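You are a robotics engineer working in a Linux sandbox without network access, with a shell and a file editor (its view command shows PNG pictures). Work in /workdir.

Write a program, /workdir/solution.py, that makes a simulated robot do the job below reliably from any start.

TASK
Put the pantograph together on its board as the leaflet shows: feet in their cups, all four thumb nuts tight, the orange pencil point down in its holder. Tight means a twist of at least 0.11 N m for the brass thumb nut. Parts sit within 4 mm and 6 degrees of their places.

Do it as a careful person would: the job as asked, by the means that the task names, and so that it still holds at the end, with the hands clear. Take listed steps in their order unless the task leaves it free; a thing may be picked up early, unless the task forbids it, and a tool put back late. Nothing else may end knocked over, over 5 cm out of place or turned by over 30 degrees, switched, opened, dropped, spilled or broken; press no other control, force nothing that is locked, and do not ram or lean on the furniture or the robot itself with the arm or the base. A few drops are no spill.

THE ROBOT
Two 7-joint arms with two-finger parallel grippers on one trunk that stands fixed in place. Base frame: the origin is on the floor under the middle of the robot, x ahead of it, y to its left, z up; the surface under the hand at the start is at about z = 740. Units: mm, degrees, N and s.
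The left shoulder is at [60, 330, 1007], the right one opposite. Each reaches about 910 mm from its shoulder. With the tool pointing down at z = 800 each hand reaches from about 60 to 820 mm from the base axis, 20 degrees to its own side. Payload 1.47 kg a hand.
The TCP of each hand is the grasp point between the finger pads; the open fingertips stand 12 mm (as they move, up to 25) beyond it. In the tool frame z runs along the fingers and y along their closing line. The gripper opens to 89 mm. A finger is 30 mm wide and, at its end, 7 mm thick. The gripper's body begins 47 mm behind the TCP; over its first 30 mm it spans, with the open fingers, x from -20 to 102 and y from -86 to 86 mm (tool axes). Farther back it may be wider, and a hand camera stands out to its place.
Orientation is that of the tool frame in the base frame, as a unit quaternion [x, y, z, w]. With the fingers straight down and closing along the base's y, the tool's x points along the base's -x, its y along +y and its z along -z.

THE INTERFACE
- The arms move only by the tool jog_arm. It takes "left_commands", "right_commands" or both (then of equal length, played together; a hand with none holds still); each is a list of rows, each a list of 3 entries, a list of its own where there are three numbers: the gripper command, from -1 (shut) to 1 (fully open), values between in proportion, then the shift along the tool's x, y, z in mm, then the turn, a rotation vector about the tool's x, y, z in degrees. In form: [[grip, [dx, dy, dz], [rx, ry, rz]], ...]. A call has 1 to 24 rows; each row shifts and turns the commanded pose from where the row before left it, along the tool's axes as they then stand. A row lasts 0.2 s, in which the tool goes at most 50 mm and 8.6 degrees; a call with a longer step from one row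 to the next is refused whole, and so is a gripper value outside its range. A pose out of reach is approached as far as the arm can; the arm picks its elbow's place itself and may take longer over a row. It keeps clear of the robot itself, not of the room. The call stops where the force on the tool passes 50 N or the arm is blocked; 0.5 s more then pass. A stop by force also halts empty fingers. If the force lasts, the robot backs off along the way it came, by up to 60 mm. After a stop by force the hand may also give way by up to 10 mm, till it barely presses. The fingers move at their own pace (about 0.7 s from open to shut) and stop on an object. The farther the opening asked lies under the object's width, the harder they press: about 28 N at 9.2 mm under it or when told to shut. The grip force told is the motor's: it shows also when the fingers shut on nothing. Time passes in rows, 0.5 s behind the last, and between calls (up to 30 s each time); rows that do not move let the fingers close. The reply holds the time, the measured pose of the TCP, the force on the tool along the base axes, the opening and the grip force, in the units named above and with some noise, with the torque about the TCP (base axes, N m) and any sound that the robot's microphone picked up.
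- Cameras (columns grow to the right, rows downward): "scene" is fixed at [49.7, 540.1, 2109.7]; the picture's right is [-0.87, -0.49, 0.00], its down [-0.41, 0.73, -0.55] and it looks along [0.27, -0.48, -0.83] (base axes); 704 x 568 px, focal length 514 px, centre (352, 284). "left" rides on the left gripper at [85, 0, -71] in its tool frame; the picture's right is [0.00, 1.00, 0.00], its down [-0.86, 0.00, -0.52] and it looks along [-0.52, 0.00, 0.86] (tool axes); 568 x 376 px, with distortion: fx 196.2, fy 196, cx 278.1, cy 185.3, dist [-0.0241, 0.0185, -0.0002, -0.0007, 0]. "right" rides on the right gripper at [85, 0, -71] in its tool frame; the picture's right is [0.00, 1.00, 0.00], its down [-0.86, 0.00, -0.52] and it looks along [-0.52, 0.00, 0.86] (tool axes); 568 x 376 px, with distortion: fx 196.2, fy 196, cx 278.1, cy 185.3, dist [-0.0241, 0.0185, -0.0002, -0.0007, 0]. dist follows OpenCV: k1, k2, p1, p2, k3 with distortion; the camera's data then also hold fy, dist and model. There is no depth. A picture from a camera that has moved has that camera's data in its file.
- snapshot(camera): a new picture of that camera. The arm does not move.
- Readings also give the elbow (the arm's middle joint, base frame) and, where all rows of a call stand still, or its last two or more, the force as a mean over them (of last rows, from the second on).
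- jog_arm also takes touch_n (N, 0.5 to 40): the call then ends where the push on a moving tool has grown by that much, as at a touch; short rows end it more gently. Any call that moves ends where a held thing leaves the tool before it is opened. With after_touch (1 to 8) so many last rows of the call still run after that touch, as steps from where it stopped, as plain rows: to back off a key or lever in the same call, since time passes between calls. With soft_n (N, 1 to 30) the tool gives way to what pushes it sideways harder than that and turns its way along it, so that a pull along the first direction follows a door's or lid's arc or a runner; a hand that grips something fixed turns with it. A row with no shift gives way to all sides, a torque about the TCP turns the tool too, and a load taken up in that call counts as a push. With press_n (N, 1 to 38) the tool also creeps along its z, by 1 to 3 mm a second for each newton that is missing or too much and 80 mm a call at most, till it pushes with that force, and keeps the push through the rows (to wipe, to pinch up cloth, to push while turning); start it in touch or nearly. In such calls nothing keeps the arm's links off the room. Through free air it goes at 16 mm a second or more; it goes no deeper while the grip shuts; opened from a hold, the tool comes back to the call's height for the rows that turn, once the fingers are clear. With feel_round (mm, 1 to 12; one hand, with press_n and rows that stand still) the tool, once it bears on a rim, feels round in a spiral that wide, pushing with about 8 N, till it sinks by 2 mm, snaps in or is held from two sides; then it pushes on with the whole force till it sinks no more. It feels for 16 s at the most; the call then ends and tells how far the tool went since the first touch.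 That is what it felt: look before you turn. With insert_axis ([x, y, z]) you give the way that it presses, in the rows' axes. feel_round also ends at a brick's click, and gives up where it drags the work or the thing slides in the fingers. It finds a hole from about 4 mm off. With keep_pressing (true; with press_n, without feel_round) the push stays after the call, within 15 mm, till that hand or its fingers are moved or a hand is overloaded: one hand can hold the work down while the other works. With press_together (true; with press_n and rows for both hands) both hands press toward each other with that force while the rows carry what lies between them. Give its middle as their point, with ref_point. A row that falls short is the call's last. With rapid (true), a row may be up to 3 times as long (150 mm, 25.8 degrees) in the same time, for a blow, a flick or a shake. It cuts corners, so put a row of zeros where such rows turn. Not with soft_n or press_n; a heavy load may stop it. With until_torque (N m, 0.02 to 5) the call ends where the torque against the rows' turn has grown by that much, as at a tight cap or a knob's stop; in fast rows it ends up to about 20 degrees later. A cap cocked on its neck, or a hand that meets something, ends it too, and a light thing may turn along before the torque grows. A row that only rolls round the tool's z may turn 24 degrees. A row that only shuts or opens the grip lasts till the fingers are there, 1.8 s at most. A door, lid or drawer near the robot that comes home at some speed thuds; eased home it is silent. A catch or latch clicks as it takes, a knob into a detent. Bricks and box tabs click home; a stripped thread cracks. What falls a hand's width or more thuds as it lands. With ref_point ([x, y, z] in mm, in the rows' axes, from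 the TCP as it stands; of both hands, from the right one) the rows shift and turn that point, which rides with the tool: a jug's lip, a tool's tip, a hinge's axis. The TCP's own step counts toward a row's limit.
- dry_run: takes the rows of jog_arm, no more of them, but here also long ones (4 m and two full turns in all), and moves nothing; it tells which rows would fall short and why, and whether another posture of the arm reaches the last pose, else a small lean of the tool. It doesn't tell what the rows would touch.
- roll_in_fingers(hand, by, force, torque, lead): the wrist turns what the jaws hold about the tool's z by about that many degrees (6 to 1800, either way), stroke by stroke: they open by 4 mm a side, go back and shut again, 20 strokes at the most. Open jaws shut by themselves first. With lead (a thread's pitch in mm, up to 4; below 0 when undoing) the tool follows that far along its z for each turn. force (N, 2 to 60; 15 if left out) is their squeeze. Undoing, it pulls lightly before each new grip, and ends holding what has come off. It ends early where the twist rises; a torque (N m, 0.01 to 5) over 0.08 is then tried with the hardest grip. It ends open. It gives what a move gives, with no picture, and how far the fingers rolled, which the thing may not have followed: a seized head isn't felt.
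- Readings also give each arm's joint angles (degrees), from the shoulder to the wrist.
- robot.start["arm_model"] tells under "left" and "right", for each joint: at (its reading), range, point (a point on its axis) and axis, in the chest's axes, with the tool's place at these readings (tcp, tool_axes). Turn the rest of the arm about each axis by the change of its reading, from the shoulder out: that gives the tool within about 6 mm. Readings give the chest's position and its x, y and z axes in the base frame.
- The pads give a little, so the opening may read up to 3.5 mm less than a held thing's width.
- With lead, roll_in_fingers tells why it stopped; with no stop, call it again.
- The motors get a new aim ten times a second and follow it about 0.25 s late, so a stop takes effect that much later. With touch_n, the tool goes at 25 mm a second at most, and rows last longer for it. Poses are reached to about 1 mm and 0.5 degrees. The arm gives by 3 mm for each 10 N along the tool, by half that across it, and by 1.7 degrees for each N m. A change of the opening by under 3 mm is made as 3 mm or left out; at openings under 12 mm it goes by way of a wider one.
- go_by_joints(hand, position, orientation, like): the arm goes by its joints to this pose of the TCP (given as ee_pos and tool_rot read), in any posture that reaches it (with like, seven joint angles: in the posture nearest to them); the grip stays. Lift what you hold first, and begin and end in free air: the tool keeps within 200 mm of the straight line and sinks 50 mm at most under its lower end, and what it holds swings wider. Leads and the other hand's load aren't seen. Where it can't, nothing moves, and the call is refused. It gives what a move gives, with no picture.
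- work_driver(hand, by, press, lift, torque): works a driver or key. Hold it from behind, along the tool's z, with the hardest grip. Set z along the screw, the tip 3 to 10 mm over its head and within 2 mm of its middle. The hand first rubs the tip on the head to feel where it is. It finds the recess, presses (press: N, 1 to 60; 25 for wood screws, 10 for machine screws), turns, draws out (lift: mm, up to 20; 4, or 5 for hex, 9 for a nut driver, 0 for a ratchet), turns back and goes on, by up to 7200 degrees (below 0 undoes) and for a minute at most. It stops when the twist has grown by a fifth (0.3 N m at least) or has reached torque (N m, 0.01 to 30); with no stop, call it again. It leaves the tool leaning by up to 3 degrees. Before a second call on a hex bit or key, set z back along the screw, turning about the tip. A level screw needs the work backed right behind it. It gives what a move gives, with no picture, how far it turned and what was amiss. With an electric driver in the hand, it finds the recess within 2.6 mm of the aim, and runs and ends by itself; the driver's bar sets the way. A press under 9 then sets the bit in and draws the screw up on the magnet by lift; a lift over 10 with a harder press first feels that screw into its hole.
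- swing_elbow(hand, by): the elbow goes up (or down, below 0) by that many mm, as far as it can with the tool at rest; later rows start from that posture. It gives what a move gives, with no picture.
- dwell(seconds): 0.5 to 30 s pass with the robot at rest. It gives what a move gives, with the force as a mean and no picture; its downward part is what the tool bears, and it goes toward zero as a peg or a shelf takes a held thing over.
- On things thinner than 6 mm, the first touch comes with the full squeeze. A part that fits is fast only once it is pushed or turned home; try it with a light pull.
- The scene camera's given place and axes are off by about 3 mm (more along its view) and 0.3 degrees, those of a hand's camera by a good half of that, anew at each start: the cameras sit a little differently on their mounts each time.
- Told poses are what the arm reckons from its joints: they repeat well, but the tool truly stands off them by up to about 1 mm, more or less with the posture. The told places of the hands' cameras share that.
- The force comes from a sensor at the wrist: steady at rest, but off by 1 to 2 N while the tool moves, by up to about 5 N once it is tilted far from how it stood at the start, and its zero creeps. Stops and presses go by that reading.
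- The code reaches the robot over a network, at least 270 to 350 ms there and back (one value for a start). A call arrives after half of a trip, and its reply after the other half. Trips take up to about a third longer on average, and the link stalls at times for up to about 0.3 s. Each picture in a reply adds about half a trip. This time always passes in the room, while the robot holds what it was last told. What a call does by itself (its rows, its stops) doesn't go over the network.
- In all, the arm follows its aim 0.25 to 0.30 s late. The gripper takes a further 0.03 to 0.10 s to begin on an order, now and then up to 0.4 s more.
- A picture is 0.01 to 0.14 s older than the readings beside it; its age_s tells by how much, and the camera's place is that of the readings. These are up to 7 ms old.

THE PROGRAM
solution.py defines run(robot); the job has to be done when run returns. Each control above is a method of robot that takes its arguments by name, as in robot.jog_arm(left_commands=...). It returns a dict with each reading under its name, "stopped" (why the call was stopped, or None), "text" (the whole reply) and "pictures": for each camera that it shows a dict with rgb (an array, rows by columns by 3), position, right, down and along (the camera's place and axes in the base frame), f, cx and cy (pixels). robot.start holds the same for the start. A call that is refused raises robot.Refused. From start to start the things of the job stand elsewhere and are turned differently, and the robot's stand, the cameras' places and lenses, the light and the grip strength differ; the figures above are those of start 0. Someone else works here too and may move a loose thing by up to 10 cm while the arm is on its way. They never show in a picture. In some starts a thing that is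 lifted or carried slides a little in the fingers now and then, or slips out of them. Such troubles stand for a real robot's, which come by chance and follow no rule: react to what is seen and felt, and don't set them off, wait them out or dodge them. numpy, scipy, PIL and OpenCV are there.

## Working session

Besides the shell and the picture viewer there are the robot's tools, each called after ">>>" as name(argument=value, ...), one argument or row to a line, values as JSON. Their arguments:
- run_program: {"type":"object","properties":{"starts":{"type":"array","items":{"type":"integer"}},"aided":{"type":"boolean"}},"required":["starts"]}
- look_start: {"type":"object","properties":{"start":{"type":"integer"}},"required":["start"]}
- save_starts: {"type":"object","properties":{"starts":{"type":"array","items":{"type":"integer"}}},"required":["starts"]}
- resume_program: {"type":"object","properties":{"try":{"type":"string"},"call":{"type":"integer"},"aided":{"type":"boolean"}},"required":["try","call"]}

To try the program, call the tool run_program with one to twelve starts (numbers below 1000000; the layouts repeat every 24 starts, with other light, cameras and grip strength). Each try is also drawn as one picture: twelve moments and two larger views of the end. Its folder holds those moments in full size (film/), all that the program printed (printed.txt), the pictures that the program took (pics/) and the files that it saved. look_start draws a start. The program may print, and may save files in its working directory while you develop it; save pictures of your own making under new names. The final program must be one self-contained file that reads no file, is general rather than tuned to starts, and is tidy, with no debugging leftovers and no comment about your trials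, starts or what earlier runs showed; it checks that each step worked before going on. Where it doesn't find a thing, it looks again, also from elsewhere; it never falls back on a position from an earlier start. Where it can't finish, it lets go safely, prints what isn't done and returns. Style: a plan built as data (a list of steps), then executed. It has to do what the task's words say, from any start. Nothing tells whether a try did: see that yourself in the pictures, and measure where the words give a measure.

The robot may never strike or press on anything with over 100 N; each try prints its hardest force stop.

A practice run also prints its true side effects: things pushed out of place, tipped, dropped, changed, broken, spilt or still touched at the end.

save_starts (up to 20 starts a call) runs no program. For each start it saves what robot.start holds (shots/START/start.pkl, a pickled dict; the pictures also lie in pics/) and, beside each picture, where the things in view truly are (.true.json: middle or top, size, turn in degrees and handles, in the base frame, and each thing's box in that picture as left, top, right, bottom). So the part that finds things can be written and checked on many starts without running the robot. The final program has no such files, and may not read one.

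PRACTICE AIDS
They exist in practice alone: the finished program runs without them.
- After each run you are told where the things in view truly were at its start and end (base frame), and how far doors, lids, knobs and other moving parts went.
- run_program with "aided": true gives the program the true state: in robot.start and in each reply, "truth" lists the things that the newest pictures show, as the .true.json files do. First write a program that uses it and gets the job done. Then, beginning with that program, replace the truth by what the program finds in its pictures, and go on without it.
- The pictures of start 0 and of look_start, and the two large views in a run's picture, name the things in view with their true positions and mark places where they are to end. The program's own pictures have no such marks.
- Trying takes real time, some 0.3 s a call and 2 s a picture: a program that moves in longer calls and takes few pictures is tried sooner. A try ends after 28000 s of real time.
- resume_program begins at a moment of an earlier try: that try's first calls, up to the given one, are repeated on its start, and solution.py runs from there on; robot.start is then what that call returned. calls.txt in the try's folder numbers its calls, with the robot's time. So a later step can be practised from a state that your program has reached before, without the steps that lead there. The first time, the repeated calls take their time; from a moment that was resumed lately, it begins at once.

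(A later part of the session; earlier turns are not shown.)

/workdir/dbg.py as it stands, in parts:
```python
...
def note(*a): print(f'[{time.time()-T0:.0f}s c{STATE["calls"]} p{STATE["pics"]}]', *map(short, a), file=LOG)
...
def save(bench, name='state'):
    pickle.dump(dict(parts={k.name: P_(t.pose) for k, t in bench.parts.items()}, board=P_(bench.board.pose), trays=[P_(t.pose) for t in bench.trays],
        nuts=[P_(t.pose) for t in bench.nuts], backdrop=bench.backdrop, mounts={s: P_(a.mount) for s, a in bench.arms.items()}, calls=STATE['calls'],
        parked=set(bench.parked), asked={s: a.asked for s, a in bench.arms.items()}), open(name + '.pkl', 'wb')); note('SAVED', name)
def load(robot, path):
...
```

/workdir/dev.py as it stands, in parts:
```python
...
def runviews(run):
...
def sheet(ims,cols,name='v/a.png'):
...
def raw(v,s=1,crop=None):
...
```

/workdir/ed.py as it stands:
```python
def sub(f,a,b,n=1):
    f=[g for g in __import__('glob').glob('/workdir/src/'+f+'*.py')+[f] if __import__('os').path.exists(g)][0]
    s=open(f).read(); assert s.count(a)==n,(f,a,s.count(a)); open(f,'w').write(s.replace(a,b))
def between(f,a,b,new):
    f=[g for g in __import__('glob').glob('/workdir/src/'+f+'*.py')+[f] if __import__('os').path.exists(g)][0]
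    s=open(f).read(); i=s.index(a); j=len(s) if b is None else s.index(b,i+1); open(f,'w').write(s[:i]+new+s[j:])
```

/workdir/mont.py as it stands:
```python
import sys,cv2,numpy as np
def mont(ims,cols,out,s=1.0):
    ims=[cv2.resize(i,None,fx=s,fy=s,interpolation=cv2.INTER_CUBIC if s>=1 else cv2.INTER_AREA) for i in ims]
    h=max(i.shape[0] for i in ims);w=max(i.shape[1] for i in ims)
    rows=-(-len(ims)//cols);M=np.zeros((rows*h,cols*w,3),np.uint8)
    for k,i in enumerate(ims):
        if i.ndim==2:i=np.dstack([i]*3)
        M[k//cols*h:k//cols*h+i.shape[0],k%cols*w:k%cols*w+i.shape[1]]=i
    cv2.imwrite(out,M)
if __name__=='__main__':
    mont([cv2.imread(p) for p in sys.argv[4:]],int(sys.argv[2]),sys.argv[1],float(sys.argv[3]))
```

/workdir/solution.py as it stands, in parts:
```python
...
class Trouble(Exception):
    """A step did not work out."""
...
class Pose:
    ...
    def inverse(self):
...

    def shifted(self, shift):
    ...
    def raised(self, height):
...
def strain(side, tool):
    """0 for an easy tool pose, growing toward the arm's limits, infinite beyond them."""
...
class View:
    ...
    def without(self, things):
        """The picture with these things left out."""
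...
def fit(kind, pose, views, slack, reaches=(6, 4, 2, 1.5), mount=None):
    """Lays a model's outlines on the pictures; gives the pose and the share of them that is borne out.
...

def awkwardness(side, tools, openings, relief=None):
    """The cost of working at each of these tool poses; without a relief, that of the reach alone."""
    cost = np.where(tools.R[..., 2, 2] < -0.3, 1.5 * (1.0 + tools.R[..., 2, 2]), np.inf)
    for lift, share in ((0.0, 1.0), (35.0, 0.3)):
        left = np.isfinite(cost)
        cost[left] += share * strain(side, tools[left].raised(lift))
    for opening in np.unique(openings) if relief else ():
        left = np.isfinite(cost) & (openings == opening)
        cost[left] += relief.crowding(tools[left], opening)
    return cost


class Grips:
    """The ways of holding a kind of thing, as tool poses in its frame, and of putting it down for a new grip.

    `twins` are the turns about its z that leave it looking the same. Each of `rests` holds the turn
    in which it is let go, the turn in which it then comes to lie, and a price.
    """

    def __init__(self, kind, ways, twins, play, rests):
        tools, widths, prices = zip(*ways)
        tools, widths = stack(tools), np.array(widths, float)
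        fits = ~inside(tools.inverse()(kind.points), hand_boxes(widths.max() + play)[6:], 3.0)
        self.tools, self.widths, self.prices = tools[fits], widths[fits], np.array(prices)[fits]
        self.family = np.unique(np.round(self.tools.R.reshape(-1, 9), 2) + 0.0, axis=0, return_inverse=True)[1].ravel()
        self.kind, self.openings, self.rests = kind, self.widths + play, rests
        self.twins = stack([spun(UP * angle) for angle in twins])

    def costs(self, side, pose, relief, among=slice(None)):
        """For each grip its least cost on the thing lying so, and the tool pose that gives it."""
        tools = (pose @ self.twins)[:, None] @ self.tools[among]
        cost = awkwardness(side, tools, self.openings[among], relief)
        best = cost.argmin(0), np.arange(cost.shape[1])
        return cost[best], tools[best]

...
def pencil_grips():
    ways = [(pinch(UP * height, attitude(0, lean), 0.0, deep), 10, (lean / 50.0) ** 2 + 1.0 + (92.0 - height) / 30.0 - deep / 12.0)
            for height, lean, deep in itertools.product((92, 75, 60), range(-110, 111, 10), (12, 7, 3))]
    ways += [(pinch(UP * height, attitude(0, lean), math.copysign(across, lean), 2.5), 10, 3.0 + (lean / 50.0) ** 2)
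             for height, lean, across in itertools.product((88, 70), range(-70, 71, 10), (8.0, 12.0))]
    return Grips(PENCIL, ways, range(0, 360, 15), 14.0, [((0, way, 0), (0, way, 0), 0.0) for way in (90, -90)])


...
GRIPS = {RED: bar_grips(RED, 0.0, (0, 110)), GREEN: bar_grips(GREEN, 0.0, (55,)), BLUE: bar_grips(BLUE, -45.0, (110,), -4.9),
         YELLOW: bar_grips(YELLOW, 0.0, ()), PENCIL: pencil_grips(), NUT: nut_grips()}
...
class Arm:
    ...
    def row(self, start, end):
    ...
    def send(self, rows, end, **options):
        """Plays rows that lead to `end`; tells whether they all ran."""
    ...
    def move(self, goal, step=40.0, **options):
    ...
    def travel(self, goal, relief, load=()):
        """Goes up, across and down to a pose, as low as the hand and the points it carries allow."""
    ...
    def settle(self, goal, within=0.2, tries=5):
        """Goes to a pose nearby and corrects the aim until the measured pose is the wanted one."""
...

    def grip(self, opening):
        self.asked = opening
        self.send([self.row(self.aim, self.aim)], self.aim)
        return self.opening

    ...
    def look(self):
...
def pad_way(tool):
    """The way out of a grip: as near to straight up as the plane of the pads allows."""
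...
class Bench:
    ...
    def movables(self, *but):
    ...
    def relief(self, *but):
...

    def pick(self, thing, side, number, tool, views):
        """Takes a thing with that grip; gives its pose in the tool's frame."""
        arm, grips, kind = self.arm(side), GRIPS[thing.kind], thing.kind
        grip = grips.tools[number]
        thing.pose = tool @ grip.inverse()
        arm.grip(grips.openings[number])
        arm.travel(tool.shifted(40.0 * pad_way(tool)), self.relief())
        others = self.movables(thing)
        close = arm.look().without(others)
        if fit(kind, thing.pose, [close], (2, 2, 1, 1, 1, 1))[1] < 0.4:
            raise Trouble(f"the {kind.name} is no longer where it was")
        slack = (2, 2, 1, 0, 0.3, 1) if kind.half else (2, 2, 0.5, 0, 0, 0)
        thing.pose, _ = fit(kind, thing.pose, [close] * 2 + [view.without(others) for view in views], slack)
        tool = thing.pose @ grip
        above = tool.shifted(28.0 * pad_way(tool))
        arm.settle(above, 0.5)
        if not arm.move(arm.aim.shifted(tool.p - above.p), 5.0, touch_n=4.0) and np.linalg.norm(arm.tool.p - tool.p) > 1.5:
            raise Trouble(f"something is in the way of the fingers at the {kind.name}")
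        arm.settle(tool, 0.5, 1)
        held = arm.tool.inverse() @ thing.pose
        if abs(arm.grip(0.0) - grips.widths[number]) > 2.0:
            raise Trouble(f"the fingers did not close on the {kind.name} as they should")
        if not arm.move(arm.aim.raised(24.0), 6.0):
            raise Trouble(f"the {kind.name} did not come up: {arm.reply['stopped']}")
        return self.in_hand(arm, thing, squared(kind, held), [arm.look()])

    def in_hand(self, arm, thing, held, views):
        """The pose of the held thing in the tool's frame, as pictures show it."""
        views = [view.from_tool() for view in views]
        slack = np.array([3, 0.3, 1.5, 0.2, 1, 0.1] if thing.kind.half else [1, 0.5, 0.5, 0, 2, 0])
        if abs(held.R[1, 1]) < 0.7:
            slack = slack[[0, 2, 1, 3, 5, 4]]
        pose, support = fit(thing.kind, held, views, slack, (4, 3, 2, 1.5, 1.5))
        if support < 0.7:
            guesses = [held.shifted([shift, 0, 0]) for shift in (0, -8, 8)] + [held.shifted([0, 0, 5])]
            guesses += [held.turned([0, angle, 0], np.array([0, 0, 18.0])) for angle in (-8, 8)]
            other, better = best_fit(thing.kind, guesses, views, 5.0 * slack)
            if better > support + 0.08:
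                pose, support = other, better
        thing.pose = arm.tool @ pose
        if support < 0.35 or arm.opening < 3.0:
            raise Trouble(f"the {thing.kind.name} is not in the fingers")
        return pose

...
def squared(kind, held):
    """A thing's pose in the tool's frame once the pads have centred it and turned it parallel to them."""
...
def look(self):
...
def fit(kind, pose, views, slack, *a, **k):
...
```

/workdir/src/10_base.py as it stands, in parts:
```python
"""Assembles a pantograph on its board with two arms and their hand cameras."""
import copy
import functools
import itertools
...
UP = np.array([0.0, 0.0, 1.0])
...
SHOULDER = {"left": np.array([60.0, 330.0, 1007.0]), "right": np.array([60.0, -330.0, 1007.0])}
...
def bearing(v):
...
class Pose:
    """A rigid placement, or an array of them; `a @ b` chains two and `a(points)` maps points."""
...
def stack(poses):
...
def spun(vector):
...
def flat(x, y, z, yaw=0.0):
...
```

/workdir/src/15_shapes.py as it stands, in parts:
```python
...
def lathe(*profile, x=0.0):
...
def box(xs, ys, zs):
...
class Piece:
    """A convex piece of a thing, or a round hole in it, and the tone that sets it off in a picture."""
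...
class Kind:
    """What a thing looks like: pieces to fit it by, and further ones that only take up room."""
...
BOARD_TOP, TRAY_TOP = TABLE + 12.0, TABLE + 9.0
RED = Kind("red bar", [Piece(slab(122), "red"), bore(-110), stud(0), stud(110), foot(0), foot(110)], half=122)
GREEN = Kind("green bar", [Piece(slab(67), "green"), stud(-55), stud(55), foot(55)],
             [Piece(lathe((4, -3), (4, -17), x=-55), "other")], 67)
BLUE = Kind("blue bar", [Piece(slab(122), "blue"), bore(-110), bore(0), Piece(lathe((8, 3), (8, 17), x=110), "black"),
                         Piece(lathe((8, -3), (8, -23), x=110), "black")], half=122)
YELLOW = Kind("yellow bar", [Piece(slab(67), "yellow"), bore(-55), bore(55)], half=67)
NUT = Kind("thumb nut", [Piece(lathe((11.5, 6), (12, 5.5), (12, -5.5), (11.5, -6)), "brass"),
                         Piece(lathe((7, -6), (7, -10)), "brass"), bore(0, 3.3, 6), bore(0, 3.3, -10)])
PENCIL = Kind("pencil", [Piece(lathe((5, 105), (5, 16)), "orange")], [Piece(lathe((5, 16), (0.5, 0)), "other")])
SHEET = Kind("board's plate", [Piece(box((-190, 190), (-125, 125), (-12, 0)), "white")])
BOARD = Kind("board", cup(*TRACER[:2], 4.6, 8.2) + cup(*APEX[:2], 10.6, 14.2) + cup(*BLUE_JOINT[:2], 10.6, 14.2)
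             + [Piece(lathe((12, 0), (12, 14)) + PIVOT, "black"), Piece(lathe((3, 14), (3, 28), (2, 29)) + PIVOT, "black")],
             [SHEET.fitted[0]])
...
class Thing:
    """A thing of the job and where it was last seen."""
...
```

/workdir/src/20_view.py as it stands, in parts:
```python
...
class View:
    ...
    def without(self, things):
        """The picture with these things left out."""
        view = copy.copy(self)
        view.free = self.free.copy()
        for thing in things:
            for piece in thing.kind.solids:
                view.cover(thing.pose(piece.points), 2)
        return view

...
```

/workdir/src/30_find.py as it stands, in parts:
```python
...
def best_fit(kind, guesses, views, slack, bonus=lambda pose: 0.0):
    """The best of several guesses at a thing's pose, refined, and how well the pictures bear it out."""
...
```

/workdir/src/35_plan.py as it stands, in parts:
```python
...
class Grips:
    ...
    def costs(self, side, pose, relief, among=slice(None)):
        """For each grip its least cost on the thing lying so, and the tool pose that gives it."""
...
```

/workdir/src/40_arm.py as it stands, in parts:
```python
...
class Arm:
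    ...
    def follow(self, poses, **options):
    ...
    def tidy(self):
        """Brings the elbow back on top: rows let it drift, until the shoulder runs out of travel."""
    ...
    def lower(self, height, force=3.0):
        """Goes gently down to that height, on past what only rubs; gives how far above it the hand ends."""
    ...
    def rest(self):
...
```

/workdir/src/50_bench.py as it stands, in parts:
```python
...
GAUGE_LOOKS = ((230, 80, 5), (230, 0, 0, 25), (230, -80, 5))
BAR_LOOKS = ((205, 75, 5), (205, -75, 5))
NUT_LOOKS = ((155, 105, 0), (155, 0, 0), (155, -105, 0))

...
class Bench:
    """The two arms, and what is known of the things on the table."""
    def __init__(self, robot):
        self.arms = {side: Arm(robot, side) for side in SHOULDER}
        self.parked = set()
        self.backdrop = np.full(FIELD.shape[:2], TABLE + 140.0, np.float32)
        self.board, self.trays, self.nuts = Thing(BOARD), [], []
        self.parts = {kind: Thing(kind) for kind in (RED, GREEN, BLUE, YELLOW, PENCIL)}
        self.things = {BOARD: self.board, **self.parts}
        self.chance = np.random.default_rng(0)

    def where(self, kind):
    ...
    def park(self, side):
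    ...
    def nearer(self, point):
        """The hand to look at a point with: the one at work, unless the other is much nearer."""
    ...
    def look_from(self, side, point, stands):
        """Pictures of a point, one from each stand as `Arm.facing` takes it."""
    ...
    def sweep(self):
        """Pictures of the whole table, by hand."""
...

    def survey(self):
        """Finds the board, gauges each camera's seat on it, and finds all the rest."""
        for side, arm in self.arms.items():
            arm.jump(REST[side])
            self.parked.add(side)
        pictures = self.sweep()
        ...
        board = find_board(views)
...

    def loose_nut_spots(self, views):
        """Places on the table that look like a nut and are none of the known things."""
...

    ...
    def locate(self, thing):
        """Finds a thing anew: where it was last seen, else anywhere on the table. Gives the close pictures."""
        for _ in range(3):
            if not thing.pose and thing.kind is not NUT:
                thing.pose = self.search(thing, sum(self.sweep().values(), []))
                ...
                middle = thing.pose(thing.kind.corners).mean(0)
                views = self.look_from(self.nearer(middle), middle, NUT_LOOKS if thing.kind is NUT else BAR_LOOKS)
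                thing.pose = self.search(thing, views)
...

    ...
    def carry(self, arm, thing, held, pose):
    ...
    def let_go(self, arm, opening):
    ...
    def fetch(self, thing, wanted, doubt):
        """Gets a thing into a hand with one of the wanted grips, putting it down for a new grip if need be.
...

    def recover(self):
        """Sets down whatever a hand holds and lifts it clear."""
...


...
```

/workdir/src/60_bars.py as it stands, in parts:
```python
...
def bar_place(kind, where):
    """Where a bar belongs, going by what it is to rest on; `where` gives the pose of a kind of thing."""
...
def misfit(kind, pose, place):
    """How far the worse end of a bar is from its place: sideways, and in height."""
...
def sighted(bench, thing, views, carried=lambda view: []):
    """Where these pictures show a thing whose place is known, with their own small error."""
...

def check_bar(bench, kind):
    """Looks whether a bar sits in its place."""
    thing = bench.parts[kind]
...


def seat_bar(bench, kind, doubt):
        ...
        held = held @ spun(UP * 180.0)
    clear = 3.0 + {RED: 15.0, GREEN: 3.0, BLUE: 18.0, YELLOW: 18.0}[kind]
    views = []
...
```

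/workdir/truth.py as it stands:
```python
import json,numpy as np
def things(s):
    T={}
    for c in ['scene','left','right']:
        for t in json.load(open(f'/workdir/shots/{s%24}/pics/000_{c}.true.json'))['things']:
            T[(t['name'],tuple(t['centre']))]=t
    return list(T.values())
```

```bash
cd /workdir
python3 - <<'E'
import sys; sys.path.insert(0,'/workdir')
from ed import *
sub('35','def awkwardness(side, tools, openings, relief=None):','def awkwardness(side, tools, openings, relief=None, lift=35.0):')
sub('35','''    for lift, share in ((0.0, 1.0), (35.0, 0.3)):
        left = np.isfinite(cost)
        cost[left] += share * strain(side, tools[left].raised(lift))''','''    for height, share in ((0.0, 1.0), (lift, 0.3)):
        left = np.isfinite(cost)
        cost[left] += share * strain(side, tools[left].raised(height))''')
sub('35','''    in which it is let go, the turn in which it then comes to lie, and a price.
    """

    def __init__(self, kind, ways, twins, play, rests):''','''    in which it is let go, the turn in which it then comes to lie, and a price. `lift` takes it out of its seat.
    """

    def __init__(self, kind, ways, twins, play, rests, lift=24.0):''')
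sub('35','self.kind, self.openings, self.rests = kind, self.widths + play, rests','self.kind, self.openings, self.rests, self.lift = kind, self.widths + play, rests, lift')
sub('35','cost = awkwardness(side, tools, self.openings[among], relief)\n        best','cost = awkwardness(side, tools, self.openings[among], relief, self.lift + 11.0)\n        best')
sub('35','[((0, way, 0), (0, way, 0), 0.0) for way in (90, -90)])','[((0, way, 0), (0, way, 0), 0.0) for way in (90, -90)], 48.0)')
sub('40','''    def grip(self, opening):''','''    def feel(self, width, force):
        """Presses down and feels round for the way in."""
        self.send([self.row(self.aim, self.aim)] * 2, self.aim, press_n=force, feel_round=width, insert_axis=(-self.aim.R[2]).tolist())
        self.aim = self.tool

    def grip(self, opening):''')
between('50','    def pick(self','    def in_hand','''    def reach(self, arm, thing, grip, opening, views):
        """Puts the open fingers round a thing, after a last look from close by."""
        kind, others, tool = thing.kind, self.movables(thing), thing.pose @ grip
        arm.grip(opening)
        arm.travel(tool.shifted(40.0 * pad_way(tool)), self.relief())
        close = arm.look().without(others)
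        if fit(kind, thing.pose, [close], (2, 2, 1, 1, 1, 1))[1] < 0.4:
            raise Trouble(f"the {kind.name} is no longer where it was")
        slack = (2, 2, 1, 0, 0.3, 1) if kind.half else (2, 2, 0.5, 0, 0, 0)
        thing.pose, _ = fit(kind, thing.pose, [close] * 2 + [view.without(others) for view in views], slack)
        tool = thing.pose @ grip
        above = tool.shifted(28.0 * pad_way(tool))
        arm.settle(above, 0.5)
        if not arm.move(arm.aim.shifted(tool.p - above.p), 5.0, touch_n=4.0) and np.linalg.norm(arm.tool.p - tool.p) > 1.5:
            raise Trouble(f"something is in the way of the fingers at the {kind.name}")
        arm.settle(tool, 0.5, 1)

    def pick(self, thing, side, number, tool, views):
        """Takes a thing with that grip; gives its pose in the tool's frame."""
        arm, grips, kind = self.arm(side), GRIPS[thing.kind], thing.kind
        thing.pose = tool @ grips.tools[number].inverse()
        self.reach(arm, thing, grips.tools[number], grips.openings[number], views)
        held = arm.tool.inverse() @ thing.pose
        if abs(arm.grip(0.0) - grips.widths[number]) > 2.0:
            raise Trouble(f"the fingers did not close on the {kind.name} as they should")
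        if not arm.move(arm.aim.raised(grips.lift), 6.0):
            raise Trouble(f"the {kind.name} did not come up: {arm.reply['stopped']}")
        return self.in_hand(arm, thing, squared(kind, held), [arm.look()])

''')
E
python3 - <<'E'
import sys; sys.path.insert(0,'/workdir')
from dev import *
V=runviews('019')
print(V.keys())
from dev import sheet, raw
sheet([raw(V[k]) for k in (14,15,16,18)],2)
E
sed -n 60,100p dev.py; tail -40 runs/019_start5/solution.py
```

```text
dict_keys([3, 4, 5, 6, 7, 8, 9, 10, 11, 12, 13, 14, 15, 16, 17, 18, 19, 20])
        v=View(geo.loadcam(f),Pose(*m['tool']),m['opening'],Pose(*m['mount'])); v.name=f; v.side=m['side']; v.n=m['n']; out[m['n']]=v
    return out
def sheet(ims,cols,name='v/a.png'):
    h=max(i.shape[0] for i in ims); w=max(i.shape[1] for i in ims); rows=-(-len(ims)//cols); S=np.zeros((rows*h,cols*w,3),np.uint8)
    for k,i in enumerate(ims): S[k//cols*h:k//cols*h+i.shape[0],k%cols*w:k%cols*w+i.shape[1]]=i
    cv2.imwrite(name,S)
def raw(v,s=1,crop=None):
    im=cv2.resize(np.clip(v.rgb,0,255).astype(np.uint8)[:,:,::-1],None,fx=s,fy=s,interpolation=cv2.INTER_CUBIC)
    if crop is not None:
        c=v.project(crop[0]); r=crop[1]; im=cv2.getRectSubPix(im,(2*r*s,2*r*s),tuple(map(float,c*s)))
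    cv2.putText(im,str(getattr(v,'n','')),(4,16),0,.5,(0,255,255),1); return im
    import glob, zlib, base64
    st = pickle.loads(zlib.decompress(base64.b64decode(path))); bench = Bench(robot); Q = lambda p: None if p is None else Pose(*p)
    for k, t in bench.parts.items(): t.pose = Q(st['parts'][k.name])
    bench.board.pose = Q(st['board']); bench.trays = [Thing(k, Q(p)) for k, p in zip((STAND_TRAY, RACK_TRAY), st['trays'])]
    bench.nuts = [Thing(NUT, Q(p)) for p in st['nuts']]; bench.backdrop = st['backdrop']; bench.parked = st.get('parked', set())
    for s, a in bench.arms.items(): a.mount = Q(st['mounts'][s]); a.asked = st.get('asked', {}).get(s, 89.0)
    return bench
def guarded(f):
    def run(robot):
        try: f(Counting(robot))
        except Exception as e: print(repr(e)[:200]); print(traceback.format_exc(), file=LOG)
    return run

SAVED='eJzt1XuQlXUdx/GzLstFG6ZSGVKH1JjCciQrGxqUc5BVkZWbGoMMt8Ny8CjLLu6ejUtqp5xdQM4kxkOo00yTkyWjZVqhjZezGpnGNDqmk46TURY6kxNEKekf0W8vrEj8zq5y+XyI95l5OX7Pw/J853l+b7Y4YMPGwamuzw3JqFLN0mxzoSXp/N9BzbmFpy/INielYY2tS5auOGdefVNz7pwlrQ2Fa7LNzdkVSelD85pz9U2NLYXm1vpCsj4p1XT9yaQ0qHFh9x9Zn9Sl2pIJVQuSVcnlyai6qrrqtiQ/qFSzsLBiaa7zR45bNCZZs7r7anWp6vxkypQpk/aET9d/6lKFZMGaCcMz5ze9NPq19sxjr/65WL9pUWbk6tpxdw9enUnC5fzA/JDOu+RP6L1HXXV7kj9xzYSJZ/5j40Urb349vTk/6JRpa/6STvV8euby3uupip+d6c77tCelIVc353KNXU/lAHdt67rn8LOaHth6Z0db5t4bZ8+eOnt6v3f9zHnj9oy87fV0cXHj0J3L3921Zy7vvR7bck/XZ8feXQcvaGjN9bFq1W9GXnXR0FWZs0fe++jWWeO7Vx3T96r5H+4uThv9WnnWhD/UTx+6vXelnrm893ps1f+8d9XjV+QaGpqW9bHsg8OGT7t1U1vm1tPv25jele33sp9dXnrwxerX0tsKn5+0aez23qV65vTe6/08AwOX5hrrr2mosOhpZzx1/DePW5XZU7XgOyPe+FrmxT2XXrW6flWfiz47ZMqMl8JTeWPpPW9WnTk4ff8Dwy7b/cry8m/vWPKrrz+0a9xzc+/auTZc/+vubW+X17alX12/4eSP/3F5OvnEDTf+bG1b+fSfDL0k1/tUW0s1C5qyzQsrLDomu33ij+e3Z7LPFxZ9tX5G9xMt9r3or7947plvL70z/fachrH3vbOj98m90z2Xn+y53s+TWlMI/1S0JHOSUfFVX1j1qWfO3dyemTfh2V/8aPT1ma6/J9/3qqmO0e+8FW41LdlU/+igfO9KPXN57/X+vfz4fg8/8ZXC93a1Z0Y8ceOpI866tqO/+03d9XLXoyjctHX4ugH/Hrf3jj3zY3uv92+/XGlAY2uhj0fZ9RMzb+p+hB09q97Wj0fZc6u+VjnYR9m9zze699tW8NyvuLZ7v2Kj534z27v3W9ci2i8XfgFl6xcvbG5a+r+7Tn6oqu6pcNsPh1//X3j313/+pAP88r8wNa8mnNMxtYBMamxtKnNBbaqYDvP4MNeG+eIwTwzzpDBPDvPUME8P8xVhnhHmmWGeFebZYZ4X5myY68OcC3M+zNeGuSHMjWG+LswtYW4N87Iwrwzz9f2nfj7w4X5WFdTvBHp0QR+Iow/6QBx90Af6Rif0gYNzrDWkft44dh0NramfEY5t7o2onw+ObfQBxNEHEEcfQBx9AHH0AcTRBxBHH0AcfQBx9AHE0QcQRx9AHH0AcfQBxNEHEEcfQBx9AHH0AcTRBxBHH0AcfQBx9AHE0QdQmXMj6mcD0AeONs5n9k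hSvwd4oQv6QBx90Afi6IM+EEcf9IG+0Ql9QM+9Q/XzwbGNPoA4+gD65tqJ+rlEn9eXgCNLfebpAu7U55824E7dAX3AmboD+oAzdQf0AWfqDugDztQd0AecqTugDzhTd0AfcKbugD7gTN0BfcCZugP6gDN1B/QBZ+oO6APO1B3QB5ypO6APOFN3QB9wpu6APuBM3QF9wJm6A/qAM3UH9AFn6g7oA87UHdAHnKk7oA84U3dAH3Cm7oA+4EzdAX3AmboD+oAzdQf0AWfqDugDztQd0AecqTugDzhTd0AfcKbugD7gTN0BfcCZugP6gDN1B/QBZ+oO6APO1B3QB5ypO6APOFN3QB9wpu6APuBM3QF9wJm6A/qAM3UH9AFn6g7oA87UHdAHnKk7oA84U3dAH3Cm7oA+4EzdAX3AmboD+oAzdQf0AWfqDugDztQd0AecqTugDzhTd0AfcKbugD7gTN0BfcCZugP6gDN1B/QBZ+oO6APO1B3QB5ypO6APOFN3QB9wpu6APuBM3QF9wJm6A/qAM3UH9AFn6g7oA87UHdAHnKk7oA84U3dAH3Cm7oA+4EzdAX3AmboD+oAzdQf0AWfqDugDztQd0AecqTugDzhTd0AfcKbugD7gTN0BfcCZugP6gDN1B/QBZ+oO6APO1B3QB5ypO6APOFN3QB9wpu6APuBM3QF9wJm6A/qAM3UH9AFn6g7oA87UHdAHnKk7oA84U3dAH3Cm7oA+4EzdAX3AmboD+oAzdQf0AWfqDugDztQd0AecqTugDzhTd0AfcKbugD7gTN0BfcCZugP6gDN1B/QBZ+oO6APO1B3QB5ypO6APOFN3QB9wpu6APuBM3QF9wJm6A/qAM3UH9AFn6g7oA87UHdAHnKk7oA84U3dAH3Cm7oA+4EzdAX3AmboD+oAzdQf0AWfqDugDztQd0AecqTugDzhTd0AfcKbugD7gTN0BfcCZugP6gDN1B/QBZ+oO6APO1B3QB5ypO6APOFN3QB9wpu6APuBM3QF9wJm6A/qAM3UH9AFn6g7oA87UHdAHnKk7oA84U3dAH3Cm7oA+4EzdAX3AmboD+oAzdQf0AWfqDugDztQd0AfUMmNrU8ULwrlLh/nCMNeG+eIwTwwmhe8mh++m6pugDxwOlc5/qi7M4fwXO8//9DBfGeYZYZ4Z5lnB7PDdvPBdVt8EfeBgHEwHqTlhDh0UOzuoD/OiMOeDa8N3DeG7Rn0T9IH+OhwtFEMLHaGFVFOYrwtzS9AavlsWvlupb4I+sL8j1UFH6CC1PMyhg+L178rsQ90EfcClC/qAM/qgD8TRB30gjj7oA3H0QR+Iow/6QBx90Afi6IM+UJlDI/QBV/RBH4ijD/pAHH3QB+Logz4QRx/0gTj6oA/E0Qd9oDJ1I/QBZ/RBH4ijD/pAHH3QB+Logz4QRx/0gTj6oA/E0Qd9oDJlI/QBd/RBH4ijD/pAHH3QB+Logz4QRx/0gTj6oA/E0Qd9oDJVI/SBowF90Afi6IM+EEcf9IE4+qAPxNEHfSCOPugDlSkaoQ8cLeiDPhBHH/SBOPqgD8TRB30gjj7oA3H0QR+Iow/6QBx90AcqO9KNpFbSB44e9EEfiKMP+kAcfdAH4uiDPhBHH/SBOPqgD8TRB32gsiPZSMey2t5G1E3QB/qDPvTvAL7oQ/8O4Is+9O8AvuhD/w7giz707wC+6EP/DuCLPvTvAN6OVCPFfRpRN0Ef6C/6AOLoA4ijDyCOPoA4+gDi6AOo7Eg0ktmnEXUT9IH3gz6AOPoA4ugDiKMPII4+gDj6AOLoA6jscDeS2rcRgy7oA+8HfQBx9AHE0QcQRx9AHH0AcfQBxNEHUNnhbKSjsba3EXUT9IEPgj6AOPoA4ugDiKMPII4+gLjD1UeRPvB/gD6Ayg5HI5n9GlE3QR/4oOgDiKMPII4+gDj6AOLoA4ijDyCOPoDKDnUjqf0aUTdBHzgY9AHE0QcQRx9AHH0AcfQBxNEHUNmhbKQjV/veRgy6oA8cDPoA4ugDiKMPII4+gDj6AOLoA4ijD6CyQ9VIcb9G1E3QBw4F+gDi6AOIow8gjj6AOPoA4ugDqOxQNJLZrxF1E/SBQ4U+gDj6AOLoA4ijDyCOPoA4+gDi6AOIow+gsoNtJLVfI+om6AOHEn0AcfQB9O2DdlIMnXTMru3tRN0EfcCJugH6gDN1A/QBZ+oG6APO1A3QB5ypG6APOFM3QB9wpm6APuBM3QB9wJm6AfqAM3UD9AFn6gboA87UDdAHnKkboA84UzdAH3CmboA+4EzdAH3AmboB+oAzdQP0AWfqBugDztQN0AecqRugDzhTN0AfcKZugD7gTN0AfcCZugH6gDN1A/QBZ+oG6APO1A3QB5ypG6APOFM3QB9wpm6APuBM3QB9wJ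m6AfqAM3UD9AFn6gboA87UDdAHnKkboA84UzdAH3CmboA+4EzdAH3AmboB+oAzdQP0AWfqBugDztQN0AecqRugDzhTN0AfcKZugD7gTN0AfcCZugH6gDN1A/QBZ+oG6APO1A3QB5ypG6APOFM3QB9wpm6APuBM3QB9wJm6AfqAM3UD9AFn6gboA87UDdAHnKkboA84UzdAH3CmboA+4EzdAH3AmboB+oAzdQP0AWfqBugDztQN0AecqRugDzhTN0AfcKZugD7gTN0AfcCZugH6gDN1A/QBZ+oG6APO1A3QB5ypG6APOFM3QB9wpm6APuBM3QB9wJm6AfqAM3UD9AFn6gboA87UDdAHnKkboA84UzdAH3CmboA+4EzdAH3AmboB+oAzdQP0AWfqBugDztQN0AecqRugD7hSn3/6gDP1+acPOFOff/qAM/X5pw84U59/+oAz9fmnDzhTn3/6gDP1+acPOFOff/qAswOcyQ0/r0p1fZJCsqA0cElTa2OhJbkhGVUa0JBbVEjyA/ND6lJtSf6EVcnlyai6qrrqMJy4ZsLwdVuyWzOPv5Xe9fTj9eMH/LN8yvwzNn/sluM7Ov+iA/xUXXV7189NvHT0ntU79+xIT3114Xd/eevi8t2nrdxeP3VuunrLPZd99I7F6SteuGXijnD9ywNO/twjpWz5+79bdv+wc+eW52TuP/vJ27PpR/LTb98drnfepz0p1TRfc3W+0p7PXzmw6qTf/6t83pxdP5jy8u70gBfX5HITXyn3tecnN3/kp6+E+zz97ZsHt145v/zM33YsGb6xNX3Cwwsee3Pu/PR528/f9k643jHitG353VPKp36rqu7UDa3lxudzG+6aOjVd+2b13//Uu2drqaY+29DQkkz+dFVp4NJs8+LcwuSWZFT+ufyWdaWabEvnHB57fsslmRmZrjcSLg0oDWwJP5ZtTtaHpSYM7n5V4zNJe1i3tfWc/wKG8nWB'

@guarded
def run(robot):
    bench=load(robot,SAVED); note('nuts',*[n.pose for n in bench.nuts])
    nut=min(bench.nuts,key=lambda n:np.linalg.norm(n.pose.p-[617,-212,755])); g=GRIPS[NUT]
    stud=bench.parts[GREEN].pose([-55,0,21.]); place=Pose(stud-[0,0,2])
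    want={}
    for side in SHOULDER:
        c,_=g.costs(side,place,bench.relief(nut)); inv=g.tools.inverse()
        want[side]=np.where((g.tools.R[:,2,2]<-0.999)&(abs(inv.p[:,0])<0.1),c+g.prices,np.inf)
    arm,number,held=bench.fetch(nut,want,0.0); note('got',arm,held,g.tools[number].inverse())
    yaw=bearing(stud-SHOULDER[arm.side])
    nom=g.tools[number]
    def at(p): return Pose(p,attitude(yaw,0)@nom.R.T)
    views=[]
    for aside in (-26,26):
        bench.carry(arm,nut,held,at(stud+heading(yaw+90)*aside+heading(yaw)*-10+UP*26)); views.append(arm.look())
    held=bench.in_hand(arm,nut,held,views)
    gp=sighted(bench,bench.parts[GREEN],views,lambda v:[Thing(NUT,v.tool@held)]); stud2=gp([-55,0,21.]); note('stud',stud,stud2)
    tool=Pose(stud2+UP*10-attitude(yaw,0)@held.p,attitude(yaw,0)); note('tool at collar contact',tool)
    arm.move(tool.raised(14)); arm.settle(tool.raised(3)); arm.look(); save(bench,'hover')
    arm.lower(tool.p[2]-13); arm.look(); note('lowered',arm.tool.p-tool.p,arm.force,arm.torque); save(bench,'down')
    for k in range(3):
        r=robot.roll_in_fingers(hand=arm.side,by=360,lead=1.0,torque=0.06); arm.read(r); arm.aim=arm.tool
        print([l for l in r['text'].splitlines() if not l.startswith(('right','chest','left_j','left_e','left_to'))],arm.tool.p-tool.p)
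        v=arm.look(); p,s=fit(NUT,at(stud2+UP*(10+arm.tool.p[2]-tool.p[2])),[v],(.3,.3,4,0,0,0)); note('nut',p.p-stud2,s)
```

View /workdir/v/a.png

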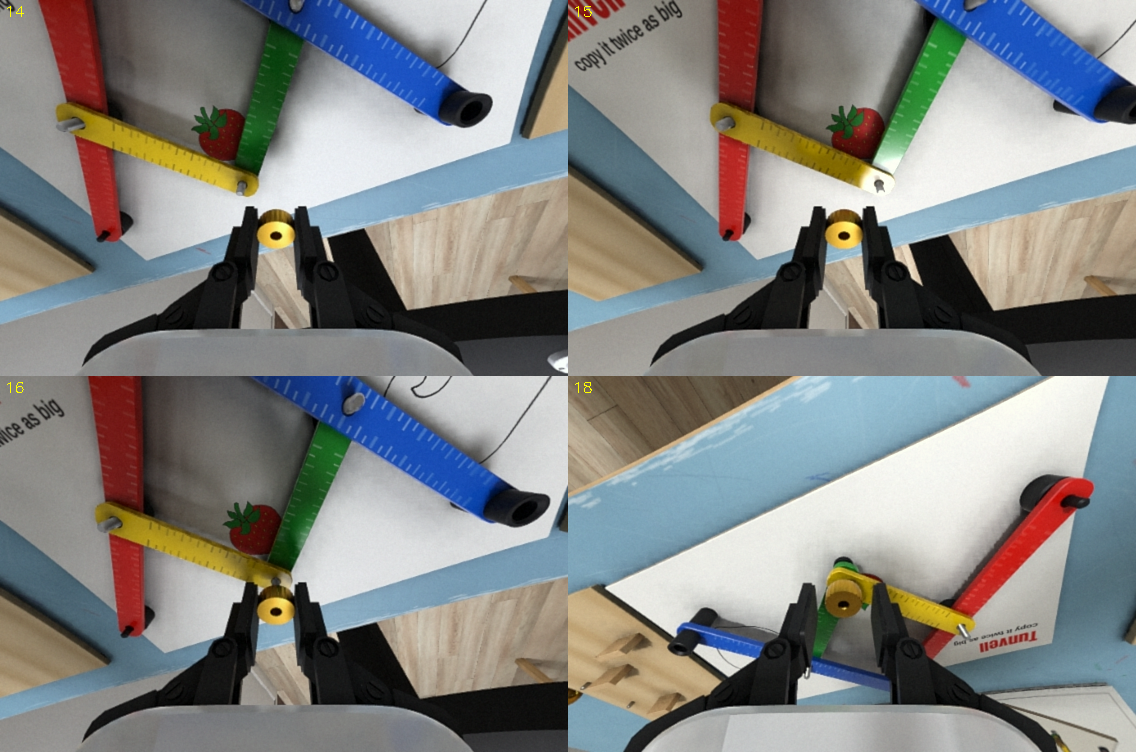

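```bash
cd /workdir && cat > src/70_nuts.py <<'E'


# ---------------------------------------------------------------- the nuts

PITCH = 1.0
NUT_HOME, THREAD_START, STUD_TOUCH = 19.0, 25.4, 31.0
SNUG, TIGHT, ENOUGH = 0.08, 0.14, 0.19


def on_stud(bar, x, height):
    """The pose of a nut over the stud at `x`, that high above the middle of the bar."""
    return Pose(bar([x, 0.0, 0.0]) + UP * height)


def start_nut(bench, kind, x, doubt):
    grips = GRIPS[NUT]
    place = on_stud(bench.where(kind), x, THREAD_START)
    thing = bench.fitted[kind, x] = bench.loose_nut(place.p, [nut for key, nut in bench.fitted.items() if key != (kind, x)], doubt)
    arm, number, held, tool = bench.fetch_for(thing, place, doubt)
    way = Pose(R=(tool @ grips.tools[number].inverse()).R)
    views = []
    for aside in (-26.0, 26.0):
        bench.carry(arm, thing, held, place.shifted(tool.R[:, 1] * aside + UP * 24.0) @ way)
        views.append(arm.look())
    held = bench.in_hand(arm, thing, held, views)
    bar = sighted(bench, bench.parts[kind], views, lambda view: [Thing(NUT, view.tool @ held)])
    spot = on_stud(flat(*bar.p[:2], bench.where(kind).p[2], bar.yaw), x, THREAD_START)
    tool = spot @ way @ held.inverse()
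    arm.move(tool.raised(24.0))
    left = arm.insert(tool, STUD_TOUCH - THREAD_START + 3.0, 2.8)
    bench.in_hand(arm, thing, held, [arm.look()])
    note("start", kind.name, x, left, arm.tool.p - tool.p, arm.force, thing.pose)
    if left > 2.8:
        raise Trouble("the nut does not go onto its stud")
    bench.let_go(arm, grips.openings[number])


def nut_height(bench, kind, x, views):
    """How high the pictures show the stud's nut above its tight place; None if they show none on it."""
    thing = bench.fitted[kind, x]
    views = [view.without([nut for nut in bench.nuts if nut.pose and nut is not thing]) for view in views]
    guesses = [on_stud(bench.where(kind), x, height) for height in (NUT_HOME, THREAD_START, STUD_TOUCH)]
    pose, share = best_fit(NUT, guesses, views, (2, 2, 3, 0, 0, 0))
    miss = pose.p - guesses[0].p
    note("nut_height", kind.name, x, share, miss)
    if share < 0.35 or np.linalg.norm(miss[:2]) > 4.0:
        return None
    thing.pose = pose
    return miss[2]


def nut_within(bench, kind, x, highest, stands):
    spot = on_stud(bench.where(kind), x, NUT_HOME).p
    height = nut_height(bench, kind, x, bench.look_from(bench.nearer(spot), spot, stands))
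    return height is not None and height < highest


def nut_started(bench, kind, x, look):
    return nut_within(bench, kind, x, THREAD_START - NUT_HOME + 3.0, NUT_LOOKS[look])


def nut_down(bench, kind, x, look):
    return nut_within(bench, kind, x, 2.5, NUT_LOOKS[look])


def best_stroke(bench, thing, home, doubt):
    """The longest easy turn of a hand round a nut: the hand, the grip's number, the nut's first yaw and the angle."""
    grips, relief, step = GRIPS[NUT], bench.relief(thing), 8.0
    among = np.flatnonzero(grips.tools.R[:, 2, 2] < -0.5)
    best = (np.inf,)
    for side in SHOULDER:
        yaws = bearing(home.p - SHOULDER[side]) + np.arange(144.0, -145.0, -step)
        tools = stack([flat(*home.p, yaw) for yaw in yaws])[:, None] @ grips.tools[among]
        worst = awkwardness(side, tools, grips.openings[among], relief, 24.0) + grips.prices[among] + doubt * bench.chance.random(len(among))
        for count in range(1, len(yaws)):
            worst = np.maximum(worst[:-1], worst[1:])
            first, grip = np.unravel_index(worst.argmin(), worst.shape)
            best = min(best, (worst.min() + 700.0 / (count * step), side, among[grip], yaws[first], count * step))
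    if not np.isfinite(best[0]) or best[-1] < 32.0:
        raise Trouble("no hand can turn the nut")
    return best[1:]


def screw_path(arm, held, angle, step):
    """Tool poses that turn the nut that far clockwise, following its thread."""
    return [arm.aim @ held @ flat(0.0, 0.0, -PITCH * part / 360.0, -part) @ held.inverse()
            for part in np.linspace(0.0, angle, math.ceil(abs(angle) / step) + 1)[1:]]


def twist_on(arm, held):
    """The torque on the tool about the nut's axis, as a mean of a few readings."""
    total = 0.0
    for _ in range(3):
        arm.rest()
        total += (arm.torque - np.cross(arm.tool.R @ held.p, arm.force))[2]
    return total / 3.0


def draw_tight(arm, held, span):
    """Turns the nut on in small steps while its twist grows; gives the highest twist."""
    zero, highest = twist_on(arm, held), 0.0
    arm.grip(0.0)
    for turned in np.arange(3.0, min(span, 60.0), 3.0):
        arm.follow(screw_path(arm, held, 3.0, 3.0))
        twist = twist_on(arm, held) - zero
        note("  twist", turned, twist, arm.force)
        highest = max(highest, twist)
        if twist > ENOUGH or twist < highest - 0.04 > SNUG or turned > 20.0 and highest < 0.05:
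            break
    return highest


def tighten_nut(bench, kind, x, doubt):
    thing, grips = bench.fitted[kind, x], GRIPS[NUT]
    home = Pose((*thing.pose.p[:2], bench.where(kind).p[2] + NUT_HOME))
    side, number, yaw, span = best_stroke(bench, thing, home, doubt)
    note("stroke", side, grips.tools[number], yaw, span)
    arm, held, opening = bench.arm(side), grips.tools[number].inverse(), grips.openings[number]
    views = bench.look_from(side, thing.pose.p, NUT_LOOKS[0][::2])
    thing.pose = flat(*thing.pose.p, yaw)
    bench.reach(arm, thing, Pose(UP * (home.p[2] - thing.pose.p[2])) @ grips.tools[number], opening, views)
    first = arm.aim
    for _ in range(math.ceil(9.0 * 360.0 / span)):
        if abs(arm.grip(0.0) - grips.widths[number]) > 2.0:
            raise Trouble("the fingers did not close on the nut as they should")
        f = arm.force, arm.torque
        free = arm.follow(screw_path(arm, held, span, 8.0), until_torque=SNUG)
        note("turn", arm.opening, *f, arm.force, arm.torque, free, arm.joints.round())
        arm.grip(opening)
        arm.swing_back(first, held)
        if not free:
            twist = draw_tight(arm, held, span)
            arm.grip(opening)
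            if twist > TIGHT:
                return bench.let_go(arm, opening)
            arm.swing_back(first, held)
    raise Trouble("the nut does not get tight")
E
cat > src/80_pencil.py <<'E'


# ---------------------------------------------------------------- the pencil

HOLDER_DEPTH = 40.0


def in_holder(blue):
    """The pencil's pose with its point on the board, in the blue bar's holder."""
    return Pose((*blue([110.0, 0.0, 0.0])[:2], BOARD_TOP))


def seat_pencil(bench, doubt):
    thing, grips = bench.parts[PENCIL], GRIPS[PENCIL]
    place = in_holder(bench.where(BLUE))
    arm, number, held, tool = bench.fetch_for(thing, place, doubt)
    way = Pose(R=(tool @ grips.tools[number].inverse()).R)
    views = []
    for aside in (-26.0, 26.0):
        bench.carry(arm, thing, held, place.shifted(tool.R[:, 1] * aside + UP * (HOLDER_DEPTH + 14.0)) @ way)
        views.append(arm.look())
    held = bench.in_hand(arm, thing, held, views)
    place = in_holder(sighted(bench, bench.parts[BLUE], views, lambda view: [Thing(PENCIL, view.tool @ held)]))
    tool = place @ way @ held.inverse()
    arm.move(tool.raised(HOLDER_DEPTH + 14.0))
    left = arm.insert(tool, HOLDER_DEPTH + 5.0, 4.0)
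    note("pencil", left, arm.tool.p - tool.p, arm.force)
    thing.pose = arm.tool @ held
    if left > 15.0:
        raise Trouble("the pencil does not go into its holder")
    bench.let_go(arm, grips.openings[number])


def pencil_seated(bench, look):
    thing, place = bench.parts[PENCIL], in_holder(bench.where(BLUE))
    middle = place(70.0 * UP)
    views = bench.look_from(bench.nearer(middle), middle, BAR_LOOKS[look])
    holder = Thing(HOLDER, place)
    pose, share = best_fit(PENCIL, [place, place.raised(10.0)], [view.without([holder]) for view in views], (2, 2, 4, 2, 2, 0))
    note("pencil_seated", share, pose.p - place.p, pose)
    if share > 0.4:
        thing.pose = pose
    return share > 0.4 and np.linalg.norm(pose(20.0 * UP) - place(20.0 * UP)) < 4.0 and pose.tilt < 6.0
E
cat > src/90_plan.py <<'E'


# ---------------------------------------------------------------- the plan

Step = collections.namedtuple("Step", "words action check what")
STUDS = (("the red bar's middle stud", RED, 0.0), ("the red bar's end stud", RED, 110.0),
         ("the green bar's tracer stud", GREEN, -55.0), ("the green bar's foot stud", GREEN, 55.0))
ATTEMPTS = 7

PLAN = [Step("find the board and the parts", Bench.survey, Bench.surveyed, ())]
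PLAN += [Step(f"set the {kind.name} in its place", seat_bar, bar_seated, (kind,)) for kind in (RED, GREEN, BLUE, YELLOW)]
for words, *stud in STUDS:
    PLAN += [Step(f"set a nut on {words}", start_nut, nut_started, stud),
             Step(f"tighten the nut on {words}", tighten_nut, nut_down, stud)]
PLAN += [Step("set the pencil in its holder", seat_pencil, pencil_seated, ())]


def carry_out(robot, bench, step):
    """Tries a step until a look, or a second one from elsewhere, shows it done; gives what is wrong, if anything."""
    wrong = None
    for attempt in range(ATTEMPTS):
        try:
            if wrong:
                bench.recover()
            step.action(bench, *step.what, 1.5 * attempt)
            if any(step.check(bench, *step.what, look) for look in range(2)):
                return None
            wrong = "the pictures do not show it done"
        except (Trouble, robot.Refused) as trouble:
            wrong = str(trouble)
        note("RETRY", step.words, wrong)
    return wrong


def run(robot):
    bench = Bench(robot)
    for number, step in enumerate(PLAN):
        wrong = carry_out(robot, bench, step)
        if wrong:
            print(f"Could not {step.words}: {wrong}.")
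            print("Not done: " + "; ".join(later.words for later in PLAN[number:]) + ".")
            break
    else:
        print("The pantograph is put together.")
    try:
        bench.recover()
        for side in SHOULDER:
            bench.park(side)
    except (Trouble, robot.Refused) as trouble:
        print(f"The hands are not at rest: {trouble}.")
E
python3 - <<'E'
import sys; sys.path.insert(0,'/workdir')
from ed import *
sub('10','import copy\n','import collections\nimport copy\n')
sub('15','SHEET = Kind(','HOLDER = Kind("pencil holder", [Piece(lathe((8, 0), (8, 40)), "black")])\nSHEET = Kind(')
sub('40','''    def feel(self, width, force):
        """Presses down and feels round for the way in."""
        self.send([self.row(self.aim, self.aim)] * 2, self.aim, press_n=force, feel_round=width, insert_axis=(-self.aim.R[2]).tolist())
        self.aim = self.tool
''','''    def insert(self, goal, clear, near):
        """Comes down on a pose from `clear` above it, feeling round for the way in if it stops farther than `near` from it."""
        self.settle(goal.raised(clear))
        if self.lower(goal.p[2] - 2.0) - 2.0 > near:
            note("feel", self.tool.p - goal.p, self.force)
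            self.send([self.row(self.aim, self.aim)] * 2, self.aim, press_n=8.0, feel_round=3.5, insert_axis=(-self.aim.R[2]).tolist())
            self.aim = self.tool
            note("felt", self.tool.p - goal.p, self.force, self.reply["text"][:400])
        return self.tool.p[2] - goal.p[2]

    def swing_back(self, goal, held):
        """Goes back to a pose by turning about the upright axis of what stands between the fingers."""
        now, then = self.aim @ held, goal @ held
        angle = (then.yaw - now.yaw + 20.0) % 360.0 - 20.0
        self.follow([now.shifted((then.p - now.p) * share) @ spun(UP * angle * share) @ held.inverse()
                     for share in np.linspace(0.0, 1.0, math.ceil(abs(angle) / 8.01) + 1)[1:]] + [goal])
        self.tidy()
''')
sub('50','''BAR_LOOKS = ((205, 75, 5), (205, -75, 5))
NUT_LOOKS = ((155, 105, 0), (155, 0, 0), (155, -105, 0))''','''BAR_LOOKS = (((205, 75, 5), (205, -75, 5)), ((230, -45, 5), (230, 10, 0, 15), (230, 55, 5)))
NUT_LOOKS = (((155, 105, 0), (155, 0, 0), (155, -105, 0)), ((175, -70, 0), (175, 15, 0, 15), (175, 70, 0)))''')
sub('50','''        for _ in range(3):
            if not thing.pose and thing.kind is not NUT:''','''        for look in (0, 0, 1):
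            if not thing.pose and thing.kind is not NUT:''')
sub('50','middle, NUT_LOOKS if thing.kind is NUT else BAR_LOOKS)','middle, (NUT_LOOKS if thing.kind is NUT else BAR_LOOKS)[look])')
sub('50','self.board, self.trays, self.nuts = Thing(BOARD), [], []','self.board, self.trays, self.nuts, self.fitted = Thing(BOARD), [], [], {}')
sub('50','''    def survey(self):
''','''    def survey(self, doubt):
''')
sub('50','''    def loose_nut_spots(''','''    def surveyed(self, look):
        return self.board.pose is not None

    def loose_nut(self, near, taken, doubt):
        """A nut that is on no stud yet, the nearer to that point the better."""
        if not any(nut.pose and nut not in taken for nut in self.nuts):
            self.nuts += [Thing(NUT, Pose(spot)) for spot in self.loose_nut_spots(sum(self.sweep().values(), []))]
        loose = [nut for nut in self.nuts if nut.pose and nut not in taken]
        if not loose:
            raise Trouble("no loose nut is to be seen")
        return min(loose, key=lambda nut: np.linalg.norm(nut.pose.p - near) + 100.0 * doubt * self.chance.random())

    def loose_nut_spots(''')
sub('50','''    def recover(self):''','''    def fetch_for(self, thing, place, doubt):
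        """Fetches a thing with a grip that can set it in that place; gives also the tool's pose there."""
        grips = GRIPS[thing.kind]
        options = {side: grips.costs(side, place, self.relief(thing)) for side in SHOULDER}
        arm, number, held = self.fetch(thing, {side: cost + grips.prices for side, (cost, _) in options.items()}, doubt)
        return arm, number, held, options[arm.side][1][number]

    def recover(self):''')
between('60','def check_bar','    clear = 3.0','''def bar_seated(bench, kind, look):
    thing = bench.parts[kind]
    place = bar_place(kind, bench.where)
    views = bench.look_from(bench.nearer(place.p), place.p, BAR_LOOKS[look])
    board = sighted(bench, bench.board, views)
    above = [bench.parts[other] for other in (BLUE, YELLOW) if other is not kind] + bench.nuts
    way = spun(UP * 180.0 * (place.R[:, 0] @ thing.pose.R[:, 0] < 0))
    pose, share = best_fit(kind, [place @ way, thing.pose], [view.without(above) for view in views], (3, 3, 3, 2, 3, 2))
    thing.pose = bench.board.pose @ board.inverse() @ pose
    aside, high = misfit(kind, thing.pose, place)
    note("check", kind.name, share, aside, high, place.inverse()(thing.pose(box((12.0 - kind.half, kind.half - 12.0), (0,), (0,)))).ravel(), board.p - bench.board.pose.p)
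    if share < 0.4 or aside > 3.5 or high > (2.0 if kind in (RED, GREEN) else 4.0):
        return False
    thing.pose = flat(*thing.pose.p[:2], place.p[2], thing.pose.yaw)
    return True


def seat_bar(bench, kind, doubt):
    thing, grips = bench.parts[kind], GRIPS[kind]
    place = bar_place(kind, bench.where)
    arm, number, held, tool = bench.fetch_for(thing, place, doubt)
    if (tool @ held).R[:, 0] @ place.R[:, 0] < 0:
        held = held @ spun(UP * 180.0)
''')
sub('60','    check_bar(bench, kind)\n','')
sub('20','''        for thing in things:
            for piece in thing.kind.solids:''','''        for thing in things:
            for piece in thing.kind.solids if thing.pose else ():''')
sub('70','[nut for nut in bench.nuts if nut.pose and nut is not thing]','[nut for nut in bench.nuts if nut is not thing]')
sub('dbg.py',"parked=set(bench.parked),","parked=set(bench.parked), fitted={(k.name,x):bench.nuts.index(n) for (k,x),n in bench.fitted.items()},")
sub('dbg.py',"    for s, a in bench.arms.items(): a.mount","    bench.fitted = {({k.name: k for k in bench.parts}[k], x): bench.nuts[i] for (k, x), i in st.get('fitted', {}).items()}\n    for s, a in bench.arms.items(): a.mount")
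E
cat build.sh; python3 - <<'E'
import pickle,glob
import numpy as np
for r in sorted(glob.glob('/workdir/runs/018*')):
    st=pickle.load(open(r+'/state.pkl','rb')); print(r, st['calls'], st['board'][0].round(), [n[0].round() for n in st['nuts']], st['parts']['pencil'][0].round())
E
```

```text
#!/bin/bash
# build.sh [experiment.py]  -> solution.py
cd /workdir
if [ -n "$1" ]; then cat src/[0-8]*.py "$@" > solution.py; else cat src/*.py > solution.py; fi
python3 -m py_compile solution.py && wc -l solution.py
/workdir/runs/018_start0 272 [738.  98. 752.] [array([ 694., -253.,  755.]), array([ 601., -196.,  755.]), array([ 850., -217.,  755.]), array([ 646., -331.,  755.]), array([715., 125., 755.])] [702. 519. 748.]
/workdir/runs/018_start1 276 [658.  76. 752.] [array([ 778., -265.,  755.]), array([ 775., -343.,  755.]), array([ 817., -373.,  755.]), array([ 595., -346.,  755.])] [687. 483. 749.]
/workdir/runs/018_start19 428 [687. -31. 752.] [array([ 724., -388.,  755.]), array([ 820., -424.,  755.]), array([ 589., -340.,  755.]), array([ 535., -367.,  755.]), array([976., 131., 755.])] [716. 414. 748.]
/workdir/runs/018_start3 320 [726.  64. 752.] [array([ 625., -373.,  755.]), array([ 547., -256.,  755.]), array([ 670., -361.,  755.]), array([ 574., -364.,  755.]), array([955., 227., 755.])] [707. 433. 748.]
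/workdir/runs/018_start5 298 [716.  90. 752.] [array([ 619., -214.,  755.]), array([ 595., -334.,  755.]), array([ 880., -244.,  755.]), array([ 715., -313.,  755.])] [736. 511. 748.]
```

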